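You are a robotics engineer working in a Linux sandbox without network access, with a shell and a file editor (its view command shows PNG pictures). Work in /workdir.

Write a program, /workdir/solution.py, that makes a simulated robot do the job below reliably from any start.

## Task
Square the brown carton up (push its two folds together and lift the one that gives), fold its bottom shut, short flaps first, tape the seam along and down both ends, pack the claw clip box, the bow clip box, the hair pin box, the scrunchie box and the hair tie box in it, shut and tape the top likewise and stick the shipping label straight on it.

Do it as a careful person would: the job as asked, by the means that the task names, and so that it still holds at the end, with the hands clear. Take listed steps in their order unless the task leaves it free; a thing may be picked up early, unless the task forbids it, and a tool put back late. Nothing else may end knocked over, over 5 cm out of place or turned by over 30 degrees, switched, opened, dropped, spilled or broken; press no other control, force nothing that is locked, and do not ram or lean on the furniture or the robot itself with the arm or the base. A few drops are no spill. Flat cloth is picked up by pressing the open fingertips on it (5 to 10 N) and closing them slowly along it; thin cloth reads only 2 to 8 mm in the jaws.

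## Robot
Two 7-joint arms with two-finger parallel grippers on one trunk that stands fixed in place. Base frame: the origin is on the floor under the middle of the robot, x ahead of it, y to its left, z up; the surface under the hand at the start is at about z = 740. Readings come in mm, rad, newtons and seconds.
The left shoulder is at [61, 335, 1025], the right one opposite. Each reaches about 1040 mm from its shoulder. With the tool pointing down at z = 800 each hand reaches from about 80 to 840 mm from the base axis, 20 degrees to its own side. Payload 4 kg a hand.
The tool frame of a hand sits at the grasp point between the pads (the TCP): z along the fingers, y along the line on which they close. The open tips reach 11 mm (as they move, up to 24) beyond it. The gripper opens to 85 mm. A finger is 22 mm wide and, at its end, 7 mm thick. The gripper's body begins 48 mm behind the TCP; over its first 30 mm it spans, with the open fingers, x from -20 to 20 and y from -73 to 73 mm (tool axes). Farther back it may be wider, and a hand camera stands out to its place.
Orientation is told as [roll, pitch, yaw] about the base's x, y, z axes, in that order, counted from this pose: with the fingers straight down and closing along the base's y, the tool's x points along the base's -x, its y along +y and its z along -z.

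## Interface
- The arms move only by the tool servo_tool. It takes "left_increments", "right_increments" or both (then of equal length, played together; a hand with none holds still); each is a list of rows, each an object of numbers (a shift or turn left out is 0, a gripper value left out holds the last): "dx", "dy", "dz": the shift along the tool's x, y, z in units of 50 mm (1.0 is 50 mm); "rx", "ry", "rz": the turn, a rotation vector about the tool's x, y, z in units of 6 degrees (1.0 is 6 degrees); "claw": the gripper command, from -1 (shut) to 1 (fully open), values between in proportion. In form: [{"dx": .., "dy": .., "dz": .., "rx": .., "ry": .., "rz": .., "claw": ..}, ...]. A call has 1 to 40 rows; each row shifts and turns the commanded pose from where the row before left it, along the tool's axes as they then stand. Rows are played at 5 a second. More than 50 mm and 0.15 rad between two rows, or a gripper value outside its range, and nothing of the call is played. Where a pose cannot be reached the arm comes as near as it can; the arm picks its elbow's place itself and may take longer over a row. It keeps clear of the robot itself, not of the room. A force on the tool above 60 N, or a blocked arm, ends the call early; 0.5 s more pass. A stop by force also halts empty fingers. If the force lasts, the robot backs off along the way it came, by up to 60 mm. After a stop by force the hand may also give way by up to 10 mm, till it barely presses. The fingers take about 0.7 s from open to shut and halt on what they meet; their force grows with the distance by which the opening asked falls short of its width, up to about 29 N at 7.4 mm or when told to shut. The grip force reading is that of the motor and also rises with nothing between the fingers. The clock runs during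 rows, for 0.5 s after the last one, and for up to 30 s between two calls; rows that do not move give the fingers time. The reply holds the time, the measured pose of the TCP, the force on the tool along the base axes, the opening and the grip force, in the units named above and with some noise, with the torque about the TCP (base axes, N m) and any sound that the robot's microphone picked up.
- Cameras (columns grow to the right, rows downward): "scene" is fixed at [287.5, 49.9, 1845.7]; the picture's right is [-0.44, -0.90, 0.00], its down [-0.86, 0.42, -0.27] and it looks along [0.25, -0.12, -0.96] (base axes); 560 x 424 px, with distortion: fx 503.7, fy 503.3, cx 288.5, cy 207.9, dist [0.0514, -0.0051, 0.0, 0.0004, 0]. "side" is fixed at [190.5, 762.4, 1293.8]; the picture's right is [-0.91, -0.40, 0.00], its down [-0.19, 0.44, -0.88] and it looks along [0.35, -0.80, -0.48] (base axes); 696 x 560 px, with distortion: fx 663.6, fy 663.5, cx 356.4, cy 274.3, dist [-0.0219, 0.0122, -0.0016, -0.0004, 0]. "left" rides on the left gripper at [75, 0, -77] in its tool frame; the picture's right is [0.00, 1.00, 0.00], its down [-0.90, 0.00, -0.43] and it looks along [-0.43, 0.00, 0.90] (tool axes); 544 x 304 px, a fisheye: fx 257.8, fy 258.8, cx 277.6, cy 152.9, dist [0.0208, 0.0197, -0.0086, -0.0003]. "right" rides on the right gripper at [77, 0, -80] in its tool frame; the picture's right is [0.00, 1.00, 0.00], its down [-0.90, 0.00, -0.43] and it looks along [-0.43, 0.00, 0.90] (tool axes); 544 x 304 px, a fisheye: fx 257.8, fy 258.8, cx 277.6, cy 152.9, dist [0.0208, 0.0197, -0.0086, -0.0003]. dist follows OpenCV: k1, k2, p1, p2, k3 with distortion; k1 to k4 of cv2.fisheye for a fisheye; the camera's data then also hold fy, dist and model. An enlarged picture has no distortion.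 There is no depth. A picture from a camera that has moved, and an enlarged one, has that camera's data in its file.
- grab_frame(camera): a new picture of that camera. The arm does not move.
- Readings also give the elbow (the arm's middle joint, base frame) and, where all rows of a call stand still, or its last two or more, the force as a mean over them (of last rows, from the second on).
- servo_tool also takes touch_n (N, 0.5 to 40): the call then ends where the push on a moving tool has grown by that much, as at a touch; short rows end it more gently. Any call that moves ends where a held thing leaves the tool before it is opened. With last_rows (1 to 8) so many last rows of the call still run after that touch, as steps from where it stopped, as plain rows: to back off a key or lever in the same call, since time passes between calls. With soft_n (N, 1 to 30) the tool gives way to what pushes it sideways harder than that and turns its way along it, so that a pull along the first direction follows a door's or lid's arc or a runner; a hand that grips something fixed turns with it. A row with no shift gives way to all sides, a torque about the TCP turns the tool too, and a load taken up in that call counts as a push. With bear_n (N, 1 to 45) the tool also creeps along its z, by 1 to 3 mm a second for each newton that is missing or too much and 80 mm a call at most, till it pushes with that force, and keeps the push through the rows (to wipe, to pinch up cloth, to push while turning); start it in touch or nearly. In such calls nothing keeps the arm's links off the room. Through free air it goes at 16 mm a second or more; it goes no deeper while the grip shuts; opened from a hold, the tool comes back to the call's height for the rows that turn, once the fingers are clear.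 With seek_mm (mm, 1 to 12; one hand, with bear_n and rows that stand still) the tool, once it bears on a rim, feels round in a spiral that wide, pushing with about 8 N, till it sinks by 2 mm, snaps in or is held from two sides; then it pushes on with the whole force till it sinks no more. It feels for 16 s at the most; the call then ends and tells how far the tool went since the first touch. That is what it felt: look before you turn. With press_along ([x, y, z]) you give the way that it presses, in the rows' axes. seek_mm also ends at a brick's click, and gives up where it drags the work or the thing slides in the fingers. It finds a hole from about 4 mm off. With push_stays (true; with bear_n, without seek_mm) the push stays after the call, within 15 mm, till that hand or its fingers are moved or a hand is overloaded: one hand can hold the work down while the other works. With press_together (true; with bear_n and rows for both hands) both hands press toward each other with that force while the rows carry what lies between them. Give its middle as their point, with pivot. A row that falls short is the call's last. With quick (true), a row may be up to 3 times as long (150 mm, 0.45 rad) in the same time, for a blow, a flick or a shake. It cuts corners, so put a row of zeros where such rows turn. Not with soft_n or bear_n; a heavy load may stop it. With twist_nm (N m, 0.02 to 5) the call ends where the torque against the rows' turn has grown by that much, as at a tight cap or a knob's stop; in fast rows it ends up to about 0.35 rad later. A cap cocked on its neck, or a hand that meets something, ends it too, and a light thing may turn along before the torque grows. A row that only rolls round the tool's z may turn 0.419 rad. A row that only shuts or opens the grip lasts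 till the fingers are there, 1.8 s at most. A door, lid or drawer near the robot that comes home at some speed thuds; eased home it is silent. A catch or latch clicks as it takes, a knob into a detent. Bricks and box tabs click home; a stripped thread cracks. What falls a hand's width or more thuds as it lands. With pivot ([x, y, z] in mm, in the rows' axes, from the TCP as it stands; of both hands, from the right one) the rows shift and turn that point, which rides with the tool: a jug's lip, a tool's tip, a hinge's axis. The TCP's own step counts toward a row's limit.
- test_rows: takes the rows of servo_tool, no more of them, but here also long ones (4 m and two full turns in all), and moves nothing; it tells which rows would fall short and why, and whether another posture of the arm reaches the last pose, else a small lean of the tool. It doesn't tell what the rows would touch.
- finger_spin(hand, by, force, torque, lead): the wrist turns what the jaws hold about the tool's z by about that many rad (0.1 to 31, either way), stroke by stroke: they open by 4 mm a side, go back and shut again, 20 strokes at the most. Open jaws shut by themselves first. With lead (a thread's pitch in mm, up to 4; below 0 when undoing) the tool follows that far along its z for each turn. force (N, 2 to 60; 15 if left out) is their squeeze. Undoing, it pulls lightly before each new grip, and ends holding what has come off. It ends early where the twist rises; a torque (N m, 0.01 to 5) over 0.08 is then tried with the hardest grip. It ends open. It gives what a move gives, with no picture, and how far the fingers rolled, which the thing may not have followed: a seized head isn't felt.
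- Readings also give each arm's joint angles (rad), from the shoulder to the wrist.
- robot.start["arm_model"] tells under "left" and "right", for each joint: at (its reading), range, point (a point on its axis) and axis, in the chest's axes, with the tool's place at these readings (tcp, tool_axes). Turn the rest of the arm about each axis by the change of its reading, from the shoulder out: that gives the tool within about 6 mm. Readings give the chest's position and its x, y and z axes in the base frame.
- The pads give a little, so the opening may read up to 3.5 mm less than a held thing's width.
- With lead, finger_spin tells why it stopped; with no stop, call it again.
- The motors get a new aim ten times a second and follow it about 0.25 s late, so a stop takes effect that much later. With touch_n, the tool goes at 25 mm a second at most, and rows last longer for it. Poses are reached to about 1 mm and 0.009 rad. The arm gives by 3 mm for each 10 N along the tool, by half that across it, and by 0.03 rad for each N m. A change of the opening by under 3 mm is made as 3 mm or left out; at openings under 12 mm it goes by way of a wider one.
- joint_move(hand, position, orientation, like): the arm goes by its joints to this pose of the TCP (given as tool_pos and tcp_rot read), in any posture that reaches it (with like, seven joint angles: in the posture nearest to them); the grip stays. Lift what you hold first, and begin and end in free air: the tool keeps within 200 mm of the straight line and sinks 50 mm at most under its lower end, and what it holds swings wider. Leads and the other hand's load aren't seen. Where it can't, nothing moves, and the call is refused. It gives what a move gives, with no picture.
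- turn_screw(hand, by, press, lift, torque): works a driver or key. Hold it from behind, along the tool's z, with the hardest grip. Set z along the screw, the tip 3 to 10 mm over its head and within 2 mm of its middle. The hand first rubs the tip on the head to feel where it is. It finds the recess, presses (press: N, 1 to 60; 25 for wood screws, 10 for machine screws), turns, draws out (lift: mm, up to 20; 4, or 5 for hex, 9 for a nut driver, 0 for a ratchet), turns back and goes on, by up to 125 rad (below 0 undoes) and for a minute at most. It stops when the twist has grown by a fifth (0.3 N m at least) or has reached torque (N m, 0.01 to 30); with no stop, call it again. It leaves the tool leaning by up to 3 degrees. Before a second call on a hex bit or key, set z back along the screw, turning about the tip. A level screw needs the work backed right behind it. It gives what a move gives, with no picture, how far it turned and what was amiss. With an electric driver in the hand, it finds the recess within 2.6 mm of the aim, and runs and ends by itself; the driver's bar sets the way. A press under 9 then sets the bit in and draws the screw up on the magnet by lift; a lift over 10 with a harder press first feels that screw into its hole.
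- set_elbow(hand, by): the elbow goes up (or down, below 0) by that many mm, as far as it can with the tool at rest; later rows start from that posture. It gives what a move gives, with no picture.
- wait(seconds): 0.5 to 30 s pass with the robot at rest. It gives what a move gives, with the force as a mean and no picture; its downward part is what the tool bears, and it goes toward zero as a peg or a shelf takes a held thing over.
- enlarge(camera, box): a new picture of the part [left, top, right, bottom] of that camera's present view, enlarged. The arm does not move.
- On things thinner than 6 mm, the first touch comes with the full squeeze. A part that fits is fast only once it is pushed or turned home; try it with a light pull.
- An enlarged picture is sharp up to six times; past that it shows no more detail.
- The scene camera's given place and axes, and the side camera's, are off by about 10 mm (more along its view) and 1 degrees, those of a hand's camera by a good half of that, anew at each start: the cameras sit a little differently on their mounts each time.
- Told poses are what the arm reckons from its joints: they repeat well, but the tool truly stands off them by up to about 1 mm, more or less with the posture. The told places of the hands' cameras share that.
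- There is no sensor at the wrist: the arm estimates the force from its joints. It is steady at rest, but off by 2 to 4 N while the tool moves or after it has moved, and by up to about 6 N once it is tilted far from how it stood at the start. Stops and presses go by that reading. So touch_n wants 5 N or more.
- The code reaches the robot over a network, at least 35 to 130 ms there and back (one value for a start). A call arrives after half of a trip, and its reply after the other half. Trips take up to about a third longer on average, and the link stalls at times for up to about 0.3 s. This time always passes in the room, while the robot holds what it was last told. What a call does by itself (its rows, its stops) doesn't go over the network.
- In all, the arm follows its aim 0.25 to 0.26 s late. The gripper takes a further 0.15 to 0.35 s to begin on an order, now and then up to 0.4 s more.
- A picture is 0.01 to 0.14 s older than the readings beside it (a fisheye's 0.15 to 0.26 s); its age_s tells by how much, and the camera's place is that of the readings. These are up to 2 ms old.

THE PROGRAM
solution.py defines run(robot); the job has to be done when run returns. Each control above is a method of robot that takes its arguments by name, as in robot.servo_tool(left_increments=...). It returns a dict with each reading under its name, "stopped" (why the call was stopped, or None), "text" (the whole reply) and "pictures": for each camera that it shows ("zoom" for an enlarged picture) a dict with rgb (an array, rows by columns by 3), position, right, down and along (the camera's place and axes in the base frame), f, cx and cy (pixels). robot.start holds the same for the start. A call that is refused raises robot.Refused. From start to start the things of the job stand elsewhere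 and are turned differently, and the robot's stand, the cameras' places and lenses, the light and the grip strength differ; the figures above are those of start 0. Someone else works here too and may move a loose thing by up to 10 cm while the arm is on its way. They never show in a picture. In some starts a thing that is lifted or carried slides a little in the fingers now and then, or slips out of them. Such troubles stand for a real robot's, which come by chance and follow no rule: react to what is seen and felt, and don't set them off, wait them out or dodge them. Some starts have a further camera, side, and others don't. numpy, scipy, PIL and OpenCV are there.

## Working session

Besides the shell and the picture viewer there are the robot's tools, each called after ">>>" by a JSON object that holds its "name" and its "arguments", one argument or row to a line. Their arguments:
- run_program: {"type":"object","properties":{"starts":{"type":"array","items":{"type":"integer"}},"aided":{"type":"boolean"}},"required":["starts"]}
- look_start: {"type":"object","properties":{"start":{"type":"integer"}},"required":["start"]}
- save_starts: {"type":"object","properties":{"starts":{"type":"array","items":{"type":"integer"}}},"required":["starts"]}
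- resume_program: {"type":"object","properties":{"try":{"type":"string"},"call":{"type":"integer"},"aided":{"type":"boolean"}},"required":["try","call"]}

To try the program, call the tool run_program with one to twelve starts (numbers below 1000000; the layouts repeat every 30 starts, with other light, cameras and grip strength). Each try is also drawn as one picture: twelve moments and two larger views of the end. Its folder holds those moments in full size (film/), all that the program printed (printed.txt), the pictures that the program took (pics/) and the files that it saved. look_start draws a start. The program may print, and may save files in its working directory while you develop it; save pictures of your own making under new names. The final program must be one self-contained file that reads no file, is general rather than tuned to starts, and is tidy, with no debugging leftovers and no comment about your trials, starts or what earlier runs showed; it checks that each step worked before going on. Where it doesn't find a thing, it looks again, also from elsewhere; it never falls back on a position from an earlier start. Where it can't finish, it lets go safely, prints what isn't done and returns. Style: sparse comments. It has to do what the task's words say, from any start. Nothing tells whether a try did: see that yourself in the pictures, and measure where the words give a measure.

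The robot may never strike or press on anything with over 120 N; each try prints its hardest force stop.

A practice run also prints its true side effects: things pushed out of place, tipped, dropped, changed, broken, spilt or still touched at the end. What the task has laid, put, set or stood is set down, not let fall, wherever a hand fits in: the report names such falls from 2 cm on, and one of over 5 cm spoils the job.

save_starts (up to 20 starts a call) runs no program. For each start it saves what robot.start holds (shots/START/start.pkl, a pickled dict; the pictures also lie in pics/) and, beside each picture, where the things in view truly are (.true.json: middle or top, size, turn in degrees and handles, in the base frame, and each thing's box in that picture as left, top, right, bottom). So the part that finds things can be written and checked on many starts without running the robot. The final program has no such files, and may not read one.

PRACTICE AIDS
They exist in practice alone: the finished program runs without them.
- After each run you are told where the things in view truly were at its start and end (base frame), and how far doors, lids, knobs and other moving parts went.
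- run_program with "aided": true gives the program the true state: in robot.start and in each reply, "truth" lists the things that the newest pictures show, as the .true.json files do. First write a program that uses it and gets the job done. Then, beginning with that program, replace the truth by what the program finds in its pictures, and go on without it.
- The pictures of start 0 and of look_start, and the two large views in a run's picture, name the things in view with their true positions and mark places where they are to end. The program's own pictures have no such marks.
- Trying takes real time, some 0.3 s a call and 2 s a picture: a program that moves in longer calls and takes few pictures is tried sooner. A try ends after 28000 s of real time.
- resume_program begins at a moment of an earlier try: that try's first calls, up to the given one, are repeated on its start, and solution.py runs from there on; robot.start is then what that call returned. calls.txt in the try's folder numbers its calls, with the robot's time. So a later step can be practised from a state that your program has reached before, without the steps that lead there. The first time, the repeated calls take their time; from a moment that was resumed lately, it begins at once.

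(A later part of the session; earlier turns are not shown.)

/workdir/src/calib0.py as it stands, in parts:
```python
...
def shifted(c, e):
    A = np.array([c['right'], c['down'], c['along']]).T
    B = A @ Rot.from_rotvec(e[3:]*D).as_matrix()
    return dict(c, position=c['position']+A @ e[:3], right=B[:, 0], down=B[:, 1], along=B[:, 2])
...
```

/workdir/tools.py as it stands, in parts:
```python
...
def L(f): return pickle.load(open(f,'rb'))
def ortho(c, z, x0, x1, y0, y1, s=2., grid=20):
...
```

View /workdir/tmp/m.png

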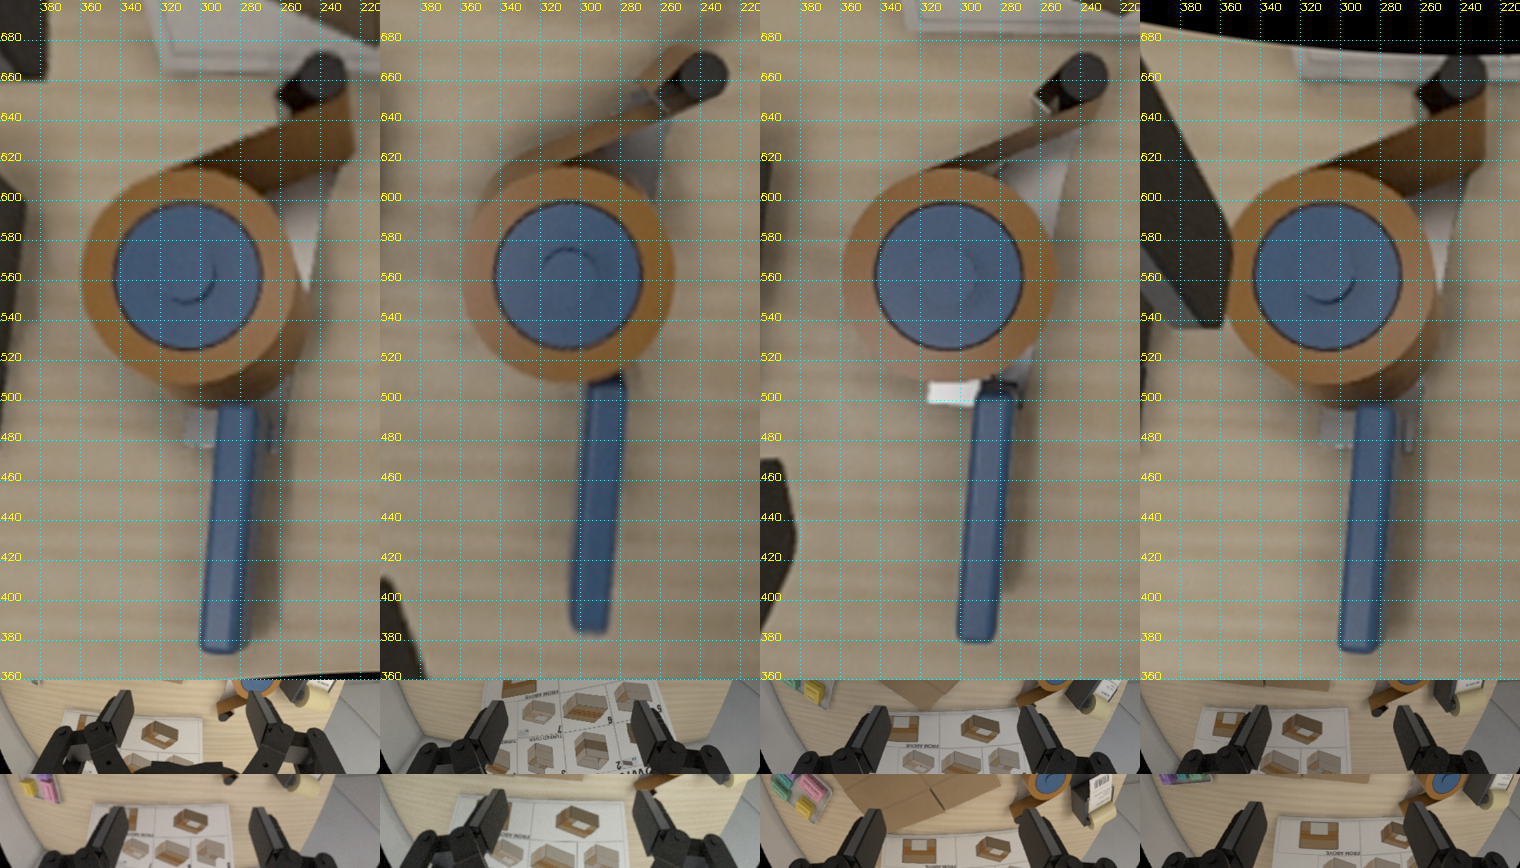

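```bash
cd /workdir && ls -R src exp && cat mk.sh && cat src/base0.py
```

```text
exp:
e1.py
e2.py
e3.py
e4.py
e4b.py

src:
base0.py
calib0.py
kin0.py
#!/bin/bash
cd /workdir; cat "$@" > solution.py; python3 -m py_compile solution.py
import numpy as np, cv2, time, pickle
from scipy.spatial.transform import Rotation as Rot
np.set_printoptions(precision=1, suppress=True, linewidth=160)
R0 = np.diag([-1., 1., -1.])
D = np.pi/180
V = lambda *a: np.array(a, float)
X, Y, Z = np.eye(3)
def unit(v): return np.asarray(v, float)/np.linalg.norm(v)
def axr(axis, deg): return Rot.from_rotvec(unit(axis)*deg*D).as_matrix()
def from_rpy(r): return Rot.from_euler('xyz', r).as_matrix() @ R0
def to_rpy(R): return Rot.from_matrix(R @ R0.T).as_euler('xyz')
def down(yaw=0): return axr(Z, yaw) @ R0
def frame(z, x):
    z = unit(z); x = unit(x - z*(z@x)); return np.column_stack([x, np.cross(z, x), z])
SIDES = ('left', 'right')
class Bot:
    def __init__(s, robot):
        s.r = robot; s.last = robot.start; s.truth = {}; s.n = 0
        s.p = {}; s.R = {}; s.note(robot.start); s.sync()
    def note(s, r):
        if 'left_tool_pos' in r: s.last = r
        for t in r.get('truth', []): s.truth[t['name']] = t
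        s.seen = [t['name'] for t in r.get('truth', [])]
        return r
    def pos(s, h): return V(*s.last[h+'_tool_pos'])
    def ori(s, h): return from_rpy(s.last[h+'_tcp_rot'])
    def force(s, h): return V(*s.last[h+'_wrist_force'])
    def gap(s, h): return s.last[h+'_finger_gap']
    def sync(s, hands=SIDES):
        for h in hands: s.p[h] = s.pos(h); s.R[h] = s.ori(h)
    def line(s, h, p=None, R=None, step=40., turn=8., n=None, p0=None, R0_=None):
        p0 = s.p[h] if p0 is None else p0; Ra = s.R[h] if R0_ is None else R0_
        p = p0 if p is None else np.asarray(p, float); R = Ra if R is None else R
        w = Rot.from_matrix(Ra.T @ R).as_rotvec()
        n = n or max(1, int(np.ceil(max(np.linalg.norm(p-p0)/step, np.linalg.norm(w)/D/turn))))
        return [(p0+(p-p0)*k/n, Ra @ Rot.from_rotvec(w*k/n).as_matrix()) for k in range(1, n+1)]
    def rows(s, h, path):
        p, R = s.p[h], s.R[h]; out = []
        for w in path:
            d = R.T @ (w[0]-p)/50; r = Rot.from_matrix(R.T @ w[1]).as_rotvec()/D/6
            row = dict(zip(('dx','dy','dz','rx','ry','rz'), map(float, [*d, *r])))
            if len(w) > 2 and w[2] is not None: row['claw'] = float(np.clip(w[2]/42.5-1, -1, 1))
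            out.append(row); p, R = w[0], w[1]
        return out
    def play(s, paths, **kw):
        n = max(map(len, paths.values()))
        paths = {h: list(p)+[p[-1][:2]]*(n-len(p)) for h, p in paths.items()}
        for k in range(0, n, 40):
            part = {h: p[k:k+40] for h, p in paths.items()}
            r = s.note(s.r.servo_tool(**{h+'_increments': s.rows(h, p) for h, p in part.items()}, **kw))
            s.short = [l for l in r['text'].split('\n') if 'reach' in l or 'short' in l]
            for l in s.short: print('   !!', l[:200], s.last['left_joint angles'], s.last['right_joint angles'])
            if r['stopped'] or s.short or 'bear_n' in kw or 'soft_n' in kw:
                s.sync(paths)
                if r['stopped']: print('   stopped:', r['stopped'][:75])
                if r['stopped'] or s.short: return r
            else:
                for h, p in part.items(): s.p[h], s.R[h] = p[-1][0].copy(), p[-1][1].copy()
        return r
    def go(s, h, p=None, R=None, gap=None, step=40., turn=8., **kw):
        return s.play({h: [(a, b, gap) for a, b in s.line(h, p, R, step, turn)]}, **kw)
    def go2(s, L, Rr, gaps=(None, None), step=40., turn=8., **kw):
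        n = max(len(s.line(h, *t, step, turn)) for h, t in zip(SIDES, (L, Rr)))
        return s.play({h: [(a, b, g) for a, b in s.line(h, *t, n=n)] for h, t, g in zip(SIDES, (L, Rr), gaps)}, **kw)
    def grip(s, h, gap, n=3):
        return s.play({h: [(s.p[h], s.R[h], gap)]*n})
    def show(s, tag='', hands=SIDES):
        print(tag, 't=%.1f' % s.last['t'], *['%s p%s err%s F%s gap %.1f' % (h[0].upper(), s.pos(h), s.pos(h)-s.p[h], s.force(h), s.gap(h)) for h in hands])
    def grab(s, cam, name=None):
        r = s.note(s.r.grab_frame(camera=cam)); p = r['pictures'][cam]
        if name: save(name, p)
        return p
    def zoom(s, cam, box, name=None):
        p = s.note(s.r.enlarge(camera=cam, box=[int(round(v)) for v in box]))['pictures']['zoom']
        if name: save(name, p)
        return p
def save(name, p):
    cv2.imwrite(name+'.png', p['rgb'][:, :, ::-1]); pickle.dump(p, open(name+'.pkl', 'wb'))
def project(c, P):
    P = np.asarray(P, float); d = P.reshape(-1, 3)-c['position']
    x, y, z = d @ c['right'], d @ c['down'], d @ c['along']
    k = c.get('dist')
    if c.get('model') == 'fisheye':
        r = np.hypot(x, y)+1e-9; t = np.arctan2(r, z)
        m = t*(1+k[0]*t**2+k[1]*t**4+k[2]*t**6+k[3]*t**8)/r; x, y = x*m, y*m
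    else:
        x, y = x/z, y/z
        if k is not None:
            r2 = x*x+y*y; m = 1+k[0]*r2+k[1]*r2**2+k[4]*r2**3
            x, y = x*m+2*k[2]*x*y+k[3]*(r2+2*x*x), y*m+k[2]*(r2+2*y*y)+2*k[3]*x*y
    return np.stack([c['f']*x+c['cx'], c.get('fy', c['f'])*y+c['cy']], -1).reshape(P.shape[:-1]+(2,))
def rays(c, uv):
    uv = np.asarray(uv, float); q = uv.reshape(-1, 1, 2)
    K = np.array([[c['f'], 0, c['cx']], [0, c.get('fy', c['f']), c['cy']], [0, 0, 1]])
    if c.get('model') == 'fisheye': n = cv2.fisheye.undistortPoints(q, K, np.asarray(c['dist'], float))
    else: n = cv2.undistortPoints(q, K, np.asarray(c.get('dist', np.zeros(5)), float))
    n = n.reshape(-1, 2); d = n[:, :1]*c['right']+n[:, 1:]*c['down']+c['along']
    return (d/np.linalg.norm(d, axis=1, keepdims=True)).reshape(uv.shape[:-1]+(3,))
def at_z(c, uv, z):
    d = rays(c, uv); return c['position']+d*((z-c['position'][2])/d[..., 2])[..., None]
CAM_P = V(76, 0, -78); CAM_A = unit(V(-0.43, 0, 0.903))
def look_pose(target, dirn, dist, xhint):
    """tool pose such that the camera looks at target along dirn"""
    a = unit(dirn); up = unit(xhint-a*(a@xhint))
    Rc = np.column_stack([up, np.cross(a, up), a]); Rt = np.column_stack([V(CAM_A[2], 0, -CAM_A[0]), Y, CAM_A])
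    R = Rc @ Rt.T
    return target-a*dist-R @ CAM_P, R
def zoom_at(b, cam, P, rad, name=None):
    c = b.grab(cam); uv = project(c, P); d = np.linalg.norm(P-c['position']); r = rad/d*c['f']
    H, W = c['rgb'].shape[:2]
    box = [max(0, uv[0]-r), max(0, uv[1]-r*H/W), min(W, uv[0]+r), min(H, uv[1]+r*H/W)]
    return b.zoom(cam, box, name)
def ang(b):
    out = []
    for n, t in sorted(b.truth.items()):
        if 'now' in t and n in b.seen: out.append(''.join(w[0] for w in n.split()[2:])+'=%.0f' % t['now'])
    c = b.truth.get('brown carton')
    return ' '.join(out)+(' | c%s yaw %s tilt %s' % (c['centre'], c['yaw'], c['tilt']) if 'brown carton' in b.seen else '')
def turn_to(b, h, p, yaw0, yaw1, gap=None):
    n = int(np.ceil(max(abs(yaw1-yaw0)/8, np.linalg.norm(p-b.p[h])/40, 1)))
    return [(b.p[h]+(p-b.p[h])*k/n, down(yaw0+(yaw1-yaw0)*k/n), gap) for k in range(1, n+1)]
```

```bash
cd /workdir && cat src/kin0.py src/calib0.py tools.py ikstudy.py; cat exp/e3*.py
```

```text
def rod(a, t):
    K = np.array([[0, -a[2], a[1]], [a[2], 0, -a[0]], [-a[1], a[0], 0]])
    return np.eye(3)+np.sin(t)*K+(1-np.cos(t))*K@K
class Kin:
    def __init__(s, start, h):
        m = start['arm_model'][h]; c = V(*start['chest position']); A = np.array(start['chest axes']).T
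        s.q0 = V(*m['at']); s.lo, s.hi = np.array(m['range']).T
        s.pt = np.array(m['point']) @ A.T+c; s.ax = np.array([unit(a) for a in m['axis']]) @ A.T
        s.tcp = A @ m['tcp']+c; s.Rt = A @ np.array(m['tool_axes']).T
    def fk(s, q):
        R = np.eye(3); t = np.zeros(3); P = []; A = []
        for i in range(7):
            P.append(R @ s.pt[i]+t); A.append(R @ s.ax[i])
            Q = rod(s.ax[i], q[i]-s.q0[i]); t = t+R @ (s.pt[i]-Q @ s.pt[i]); R = R @ Q
        return R @ s.tcp+t, R @ s.Rt, np.array(P), np.array(A)
    def ik(s, p, R, q, it=60, margin=0.03, centre=0.):
        q = np.array(q, float); mid = (s.lo+s.hi)/2; half = (s.hi-s.lo)/2
        for k in range(it):
            pp, RR, P, A = s.fk(q)
            e = np.r_[(p-pp)/300, Rot.from_matrix(R @ RR.T).as_rotvec()]
            err = np.linalg.norm(e)
            if err < 5e-4 and (not centre or k > it//2): break
            J = np.vstack([np.cross(A, pp-P).T/300, A.T])
            w = np.ones(7)
            for _ in range(3):
                Jw = J*w; Ji = Jw.T @ np.linalg.inv(Jw @ Jw.T+1e-3*np.eye(6)); dq = w*(Ji @ e)
                if centre and k < it//2:
                    u = (q-mid)/half; dq = dq+w*((np.eye(7)-Ji @ Jw) @ (-centre*u**7))
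                out = ((q+dq > s.hi-margin) & (dq > 0)) | ((q+dq < s.lo+margin) & (dq < 0))
                out &= np.minimum(s.hi-margin-q, q-s.lo-margin) < 0.02
                if not (out & (w > 0)).any(): break
                w[out] = 0
            dq *= min(1, 0.35/(np.abs(dq).max()+1e-9)); q = np.clip(q+dq, s.lo+margin, s.hi-margin)
        return q, err
def home(b, h, p, R, seed=(0, .5, -.3, 1.3, .15, 1.3, 2.6)):
    q, e = b.K[h].ik(V(*p), R, seed)
    r = b.note(b.r.joint_move(hand=h, position=[float(x) for x in p], orientation=[float(x) for x in to_rpy(R)], like=[float(x) for x in q]))
    b.sync([h]); return r
from scipy.optimize import least_squares
def shifted(c, e):
    A = np.array([c['right'], c['down'], c['along']]).T
    B = A @ Rot.from_rotvec(e[3:]*D).as_matrix()
    return dict(c, position=c['position']+A @ e[:3], right=B[:, 0], down=B[:, 1], along=B[:, 2])
def table_view(c, z, box, s):
    xs = np.arange(box[0], box[1], 1/s); ys = np.arange(box[2], box[3], 1/s)
    P = np.stack(np.broadcast_arrays(xs[:, None], ys[None], z), -1)
    uv = project(c, P).astype(np.float32); H, W = c['rgb'].shape[:2]
    d = P-c['position']; n = np.linalg.norm(d, axis=-1)
    ok = (uv[..., 0] > 3) & (uv[..., 0] < W-4) & (uv[..., 1] > 3) & (uv[..., 1] < H-4) & (d @ c['along'] > .45*n) & (-d[..., 2] > .5*n)
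    return cv2.remap(c['rgb'], uv[..., 0], uv[..., 1], cv2.INTER_CUBIC), ok, uv
def finger_mask(c):
    H, W = c['rgb'].shape[:2]; m = np.zeros((H, W), np.uint8)
    for s in (1, -1):
        cv2.fillPoly(m, [np.int32([(c['cx']+s*x, y) for x, y in ((70, 180), (125, 180), (165, 230), (235, 230), (260, H), (0, H), (0, 275), (100, 275), (75, 230))])], 1)
    return m > 0
def calibrate(views, z=760., s=1.):
    box = (200, 950, -720, 620); sift = cv2.SIFT_create(1500, contrastThreshold=0.012); F = []
    for c in views:
        im, ok, uv = table_view(c, z, box, s)
        ok &= cv2.remap(np.uint8(~finger_mask(c)), uv[..., 0], uv[..., 1], cv2.INTER_NEAREST) > 0
        g = cv2.cvtColor(im, cv2.COLOR_RGB2GRAY); g = np.uint8(np.clip(g*(140/np.median(g[ok])), 0, 255))
        kp, de = sift.detectAndCompute(g, cv2.erode(np.uint8(ok), np.ones((9, 9))))
        xy = np.array([k.pt for k in kp])-0.25
        P = np.c_[box[0]+xy[:, 1]/s, box[2]+xy[:, 0]/s, np.full(len(xy), z)]
        d = rays(c, project(c, P)); F.append((d @ np.array([c['right'], c['down'], c['along']]).T, de, P))
    I, J, A, B = [], [], [], []
    for i in range(len(views)):
        for j in range(i):
            for m, n in cv2.BFMatcher().knnMatch(F[i][1], F[j][1], k=2):
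                if m.distance < .75*n.distance and np.linalg.norm(F[i][2][m.queryIdx]-F[j][2][m.trainIdx]) < 150:
                    I.append(i); J.append(j); A.append(F[i][0][m.queryIdx]); B.append(F[j][0][m.trainIdx])
    I, J, A, B = map(np.array, (I, J, A, B))
    def miss(e):
        C = [shifted(c, e) for c in views]; O = np.array([c['position'] for c in C]); M = np.array([[c['right'], c['down'], c['along']] for c in C])
        a = np.einsum('ni,nij->nj', A, M[I]); b = np.einsum('ni,nij->nj', B, M[J]); n = np.cross(a, b)
        return np.einsum('ni,ni->n', O[I]-O[J], n)/np.linalg.norm(n, axis=1)
    e = np.zeros(6); prior = V(6, 6, 6, .7, .7, .7)
    for gate in (25, 6, 2.5):
        keep = np.abs(miss(e)) < gate
        e = least_squares(lambda x: np.r_[miss(x)[keep], 2*x/prior], e, loss='soft_l1', f_scale=gate/4).x
    return e, int(keep.sum()), float(np.std(miss(e)[keep])), np.bincount(np.r_[I[keep], J[keep]])
exec(open('/workdir/src/base0.py').read())
import json, glob
def L(f): return pickle.load(open(f,'rb'))
def ortho(c, z, x0, x1, y0, y1, s=2., grid=20):
    xs=np.arange(x1,x0,-1/s); ys=np.arange(y1,y0,-1/s)
    P=np.stack(np.broadcast_arrays(xs[:,None],ys[None],z),-1); uv=project(c,P).astype(np.float32)
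    im=cv2.remap(c['rgb'],uv[...,0],uv[...,1],cv2.INTER_CUBIC)[:,:,::-1].copy()
    if grid:
        for x in range(int(np.ceil(x0/grid))*grid,int(x1),grid):
            r=min(int((x1-x)*s),im.shape[0]-1); im[r,::4]=(255,255,0); cv2.putText(im,str(x),(0,r),0,.35,(0,255,255))
        for y in range(int(np.ceil(y0/grid))*grid,int(y1),grid):
            r=min(int((y1-y)*s),im.shape[1]-1); im[::4,r]=(255,255,0); cv2.putText(im,str(y),(r,10),0,.35,(0,255,255))
    return im
def tri(obs):
    A=np.zeros((3,3));b=np.zeros(3)
    for c,uv in obs:
        d=rays(c,uv); M=np.eye(3)-np.outer(d,d); A+=M; b+=M@c['position']
    P=np.linalg.solve(A,b); return P,[project(c,P)-uv for c,uv in obs]
exec(open('/workdir/src/kin0.py').read())
exec(open('/workdir/src/calib0.py').read())
exec(open('tools.py').read())
s=L('shots/0/start.pkl'); K={h:Kin(s,h) for h in SIDES}
rng=np.random.default_rng(0)
def gunpose(roller,t,lam,sig,flip=False):
    gz=np.cross(Z,t); gx=-(Z*np.cos(lam*D)+t*np.sin(lam*D)); gy=np.cross(gz,gx)
    R=frame(-gz*np.cos(sig*D)+gx*np.sin(sig*D), gx if flip else -gx)
    return roller-180*gx+45*gy,R
def path(C,psi,H,sig,flip):
    t=V(np.cos(psi*D),np.sin(psi*D),0); c=V(*C,H)
    W=[(-150,-45,0),(-118,-45,0),(-118,10,0),(0,13,5),(105,13,35),(118,-10,55),(118,-50,60),(150,-50,25)]
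    return [gunpose(c+t*a+Z*z,t,l,sig,flip) for a,z,l in W]
def score(h,P):
    k=K[h]; best=-9;bq=None
    for tr in range(5):
        q=np.array([rng.uniform(-1.5,1.5),rng.uniform(.3,1.3),rng.uniform(-1,1),rng.uniform(1,2.2),rng.uniform(-2,2),rng.choice([-1,1])*1.,rng.uniform(-1,1)])
        m=9;Q=[]
        for i,(p,R) in enumerate(P):
            q,e=k.ik(p,R,q,it=40 if i==0 else 24,centre=.3)
            if e>3e-3: m=-1-(len(P)-i)*.1;break
            J=k.fk(q)[2]
            m=min(m,(k.hi-q).min(),(q-k.lo).min(),(J[3,2]-850)/200); Q.append(q)
        if m>best: best=m;bq=Q
    return best,bq
if __name__=='__main__':
  for sig in (0,25):
    for C in [(420,-50),(420,-150),(520,50),(520,-50),(520,-150),(600,0)]:
        print(sig,C,end=': ')
        for psi in (0,30,45,60,75,90):
            print('%d:%.2f/%.2f'%(psi,*[score('left',path(C,psi,H,sig,False))[0] for H in (901,832)]),end='  ')
        print(flush=True)
def run(robot):
    b = Bot(robot)
    t = b.truth['brown carton']; c = V(*t['centre']); c[2] = 740; a = t['yaw']*D
    u = V(np.cos(a), np.sin(a), 0); v = np.cross(Z, u); yaw = t['yaw']+90
    tcp = lambda tip, R: tip-R[:, 2]*24
    lf = c-105*u
    print(c, b.pos('left'), b.pos('right'))
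    def st():
        T = b.truth
        return 'FL %.0f %.0f FR %.0f %.0f lw %.1f tilt %s c %s' % (-b.force('left')@u, b.force('left')[2], b.force('right')@u, b.force('right')[2], T['brown carton left wall']['now'], T['brown carton']['tilt'], (V(*T['brown carton']['centre'])-c)@np.array([u,v,Z]).T)
    b.go2((b.pos('left')-14*u, None), (b.pos('right')+14*u, None), step=6); print(st())
    b.go2((b.p['left']-5*u, None), (b.p['right']+3*u, None), step=6); print(st()); b.sync()
    def pose(th):
        P = lf+(207+147*np.cos(th*D))*u+(147*np.sin(th*D)+4)*Z
        be = np.degrees(np.arctan2(147*np.sin(th*D), 207+147*np.cos(th*D)))*0.6
        R = axr(v, -be) @ down(yaw); n = axr(v, -be) @ u
        return tcp(P+n*9+R[:, 2]*12, R), R
    RL = axr(v, -50) @ down(yaw)
    tipL = b.p['left']+b.R['left'][:, 2]*24
    b.go('left', tcp(tipL+4.5*Z-2*u, RL), RL); b.show('L')
    th0 = b.truth['brown carton left wall']['now']
    b.go('right', *pose(th0), step=5); print(st())
    cur = th0
    for top in (90, 110, 125):
        b.play({'right': [pose(t) for t in np.arange(cur, top+.1, 2.5)]}); print('to', top, st())
        b.note(robot.wait(seconds=1)); print('   ', st())
        if top == 130: b.grab('scene', 's130')
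        cur = max(10, top-75)
        b.grab('right', 'r%d' % top); b.grab('scene', 's%d' % top)
        for t0 in np.arange(top, cur+1, -15):
            b.play({'right': [pose(t) for t in np.arange(t0-5, t0-15.1, -5)]}); print('back', t0-15, st())
        b.note(robot.wait(seconds=5)); print('   ', st())
    b.note(robot.wait(seconds=30)); print('   ', st())
    b.grab('scene', 's')
```

View /workdir/start0/pics/000_scene.png

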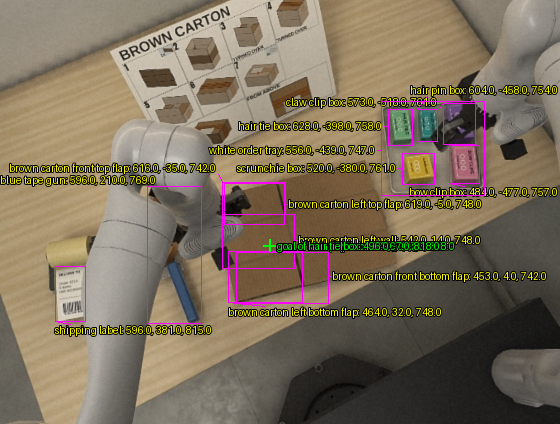

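View /workdir/start0/pics/000_side.png

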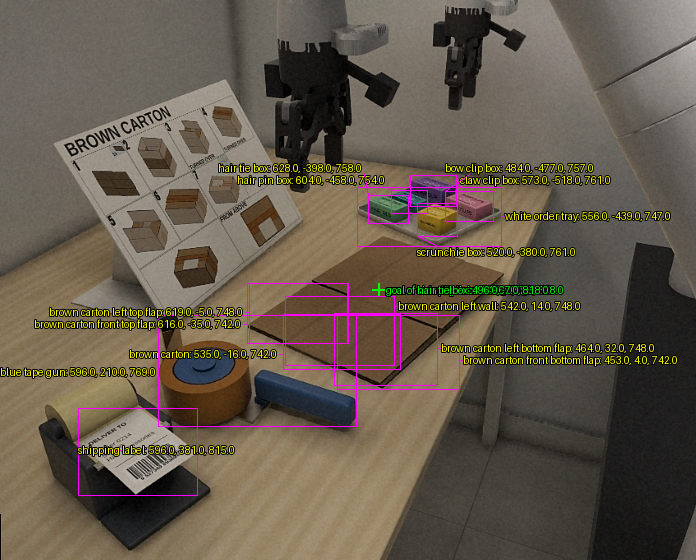

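```bash
cd /workdir && ls runs runs/012_start7 tmp; python3 -c "
import json
d=json.load(open('shots/7/pics/000_scene.true.json')) if False else None
"; ls shots/7 shots/7/pics; cat shots/7/pics/*scene*.true.json | python3 -c "
import json,sys
d=json.load(sys.stdin)
for t in (d if isinstance(d,list) else d.get('things',d)): print(t)
"; cat exp/e4.py
```

```text
runs:
003_start0
004_start0
005_start9
006_start9
007_start7
008_start7
009_start7
010_start0
010_start7
011_start7
012_start7

runs/012_start7:
calls.txt
film
film.png
pics
printed.txt
solution.py
views.pkl

tmp:
E7.pkl
all0.png
all1.png
m.png
v_left0.png
v_left1.png
v_left2.png
v_left3.png
v_left4.png
v_left5.png
v_left6.png
v_left7.png
v_right0.png
v_right1.png
v_right2.png
v_right3.png
v_right4.png
v_right5.png
v_right6.png
v_right7.png
shots/7:
pics
start.pkl

shots/7/pics:
000_left.json
000_left.png
000_left.true.json
000_right.json
000_right.png
000_right.true.json
000_scene.json
000_scene.png
000_scene.true.json
000_side.json
000_side.png
000_side.true.json
{'name': 'brown carton', 'centre': [469.0, 49.0, 742.0], 'size': [210.0, 91.0, 4.0], 'yaw': -96.0, 'tilt': 0, 'foot_top_z': [740.0, 743.0]}
{'name': 'claw clip box', 'centre': [562.0, -418.0, 761.0], 'size': [85.0, 46.0, 34.0], 'yaw': -171.0, 'tilt': 0, 'foot_top_z': [744.0, 778.0], 'box': [480, 187, 511, 229]}
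{'name': 'brown carton inside', 'top': [430.0, 54.0, 818.0], 'size': [198.0, 138.0], 'yaw': -96.0}
{'name': 'bow clip box', 'centre': [464.0, -428.0, 757.0], 'size': [80.0, 50.0, 26.0], 'yaw': -176.0, 'tilt': 0, 'foot_top_z': [744.0, 770.0], 'box': [482, 233, 510, 272]}
{'name': 'hair pin box', 'centre': [557.0, -350.0, 754.0], 'size': [70.0, 36.0, 20.0], 'yaw': -175.0, 'tilt': 0, 'foot_top_z': [744.0, 764.0], 'box': [453, 189, 472, 223]}
{'name': 'scrunchie box', 'centre': [446.0, -326.0, 761.0], 'size': [54.0, 54.0, 34.0], 'yaw': -169.0, 'tilt': 0, 'foot_top_z': [744.0, 778.0], 'box': [432, 239, 465, 267]}
{'name': 'hair tie box', 'centre': [548.0, -287.0, 758.0], 'size': [75.0, 40.0, 28.0], 'yaw': -172.0, 'tilt': 0, 'foot_top_z': [744.0, 772.0], 'box': [422, 187, 445, 224]}
{'name': 'shipping label', 'centre': [531.0, 478.0, 815.0], 'size': [70.0, 100.0, 0.0], 'yaw': -97.0, 'tilt': 0, 'foot_top_z': [813.0, 816.0], 'box': [58, 124, 107, 176]}
{'name': 'white order tray', 'centre': [506.0, -358.0, 747.0], 'size': [215.0, 205.0, 14.0], 'yaw': -173.0, 'tilt': 0, 'foot_top_z': [740.0, 754.0], 'box': [415, 181, 513, 280]}
{'name': 'brown carton left wall', 'centre': [472.0, 79.0, 748.0], 'moves': 'turns', 'axis': [-0.99, 0.11, 0.0], 'pivot': [464.0, 5.0, 749.0], 'now': 2.0, 'shut_open': [90.0, 0.0], 'box': [226, 201, 302, 240]}
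{'name': 'brown carton left bottom flap', 'centre': [393.0, 88.0, 748.0], 'handles': [[361.0, 68.0, 749.0]], 'moves': 'turns', 'axis': [-0.11, -0.99, 0.03], 'pivot': [431.0, 84.0, 748.0], 'now': 0.0, 'shut_open': [90.0, 0.0], 'box': [217, 223, 290, 273]}
{'name': 'brown carton front bottom flap', 'centre': [386.0, 59.0, 742.0], 'handles': [[360.0, 96.0, 742.0]], 'moves': 'turns', 'axis': [0.11, 0.99, 0.0], 'pivot': [424.0, 55.0, 742.0], 'now': 0.0, 'shut_open': [90.0, 0.0], 'box': [217, 242, 307, 283]}
{'name': 'brown carton left top flap', 'centre': [552.0, 70.0, 748.0], 'handles': [[581.0, 67.0, 748.0]], 'moves': 'turns', 'axis': [0.11, 0.99, -0.03], 'pivot': [514.0, 75.0, 748.0], 'now': 0.0, 'shut_open': [90.0, 0.0], 'box': [282, 167, 303, 204]}
{'name': 'brown carton front top flap', 'centre': [552.0, 40.0, 742.0], 'handles': [[582.0, 37.0, 742.0]], 'moves': 'turns', 'axis': [-0.11, -0.99, 0.0], 'pivot': [514.0, 44.0, 742.0], 'now': 0.0, 'shut_open': [90.0, 0.0], 'box': [289, 166, 311, 203]}
{'name': 'brown carton back wall', 'centre': [452.0, -100.0, 751.0], 'moves': 'turns', 'axis': [-0.99, 0.11, 0.0], 'pivot': [440.0, -204.0, 749.0], 'now': 178.0, 'shut_open': [90.0, 0.0], 'box': [290, 202, 396, 268]}
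{'name': 'brown carton back bottom flap', 'centre': [369.0, -90.0, 751.0], 'handles': [[335.0, -121.0, 751.0]], 'moves': 'turns', 'axis': [-0.11, -0.99, 0.0], 'pivot': [407.0, -94.0, 751.0], 'now': 0.0, 'shut_open': [90.0, 0.0], 'box': [283, 242, 384, 302]}
def run(robot):
    b = Bot(robot)
    views = {'left': [], 'right': []}
    plan = [((480, 200, 1040), 0, (0, 0)), ((560, 130, 1020), 60, (0, 0)), ((660, 200, 1050), 130, (0, 12)), ((640, 300, 1040), 200, (0, 0)), ((560, 380, 1020), 270, (-15, 0)), ((520, 260, 1000), 180, (0, -22)), ((480, 250, 1000), 90, (20, 0)), ((470, 230, 980), 0, (0, 15))]
    b.K = {h: Kin(robot.start, h) for h in SIDES}
    home(b, 'left', (480, 200, 1040), down(0)); print(home(b, 'right', (480, -260, 1040), down(0))['text'][-600:])
    for i, (p, y, (rx, ry)) in enumerate(plan):
        paths = {}
        for h, s in zip(SIDES, (1, -1)):
            P = V(p[0], p[1]*s-(60 if s < 0 else 0), p[2]); R1 = axr(X, rx*s) @ axr(Y, ry) @ down(y*s)
            paths[h] = (P, R1)
        b.go2(paths['left'], paths['right'])
        b.note(robot.wait(seconds=0.5))
        for h in SIDES: views[h].append(b.grab(h))
    views['scene'] = [b.grab('scene')]
    views['truth'] = b.truth
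    pickle.dump(views, open('views.pkl', 'wb'))
```

```bash
cd /workdir && cat > tmp/a.py <<'E'
exec(open('tools.py').read())
v=L('runs/012_start7/views.pkl'); E=L('tmp/E7.pkl'); print(E)
print(v['truth'].keys())
for k in v['truth']:
    if 'gun' in k or 'label' in k or 'tape' in k: print(v['truth'][k])
ims=[]
for i in (3,4,5,6):
    c=shifted(v['left'][i],E['left'])
    ims.append(ortho(c,780,360,720,180,560,1.6,40))
cv2.imwrite('tmp/m.png',np.vstack([np.hstack(ims[:2]),np.hstack(ims[2:])]))
E
python3 tmp/a.py; ls runs/011_start7 runs/010_start7 runs/004_start0 runs/003_start0
```

```text
{'left': array([-0.1,  0.5, 14.1,  0.1,  0.1, -0.3]), 'right': array([-0.8,  4.9,  4.7,  0.2, -0.8,  0.1])}
dict_keys(['brown carton', 'claw clip box', 'brown carton inside', 'bow clip box', 'hair pin box', 'scrunchie box', 'hair tie box', 'shipping label', 'white order tray', 'brown carton left wall', 'brown carton left bottom flap', 'brown carton front bottom flap', 'brown carton left top flap', 'brown carton front top flap', 'brown carton back wall', 'brown carton back bottom flap', 'blue tape gun', 'brown carton right top flap', 'brown carton back top flap', 'brown carton right wall', 'carton leaflet', 'label feeder'])
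{'name': 'shipping label', 'centre': [531.0, 478.0, 815.0], 'size': [70.0, 100.0, 0.0], 'yaw': -97.0, 'tilt': 0, 'foot_top_z': [813.0, 816.0]}
{'name': 'blue tape gun', 'centre': [525.0, 298.0, 769.0], 'size': [307.0, 125.0, 58.0], 'yaw': -5.0, 'tilt': 0, 'foot_top_z': [740.0, 798.0], 'handles': [[431.0, 289.0, 769.0]]}
{'name': 'label feeder', 'centre': [565.0, 474.0, 793.0], 'size': [100.0, 150.0, 106.0], 'yaw': -97.0, 'tilt': 0, 'foot_top_z': [740.0, 846.0]}
runs/003_start0:
calls.txt
film
film.png
pics
printed.txt
solution.py

runs/004_start0:
calls.txt
film
film.png
g0.pkl
g0.png
g1.pkl
g1.png
g2.pkl
g2.png
g3.pkl
g3.png
leaf.pkl
leaf.png
pics
printed.txt
solution.py

runs/010_start7:
calls.txt
film
film.png
pics
printed.txt
solution.py
views.pkl

runs/011_start7:
calls.txt
film
film.png
printed.txt
solution.py
```

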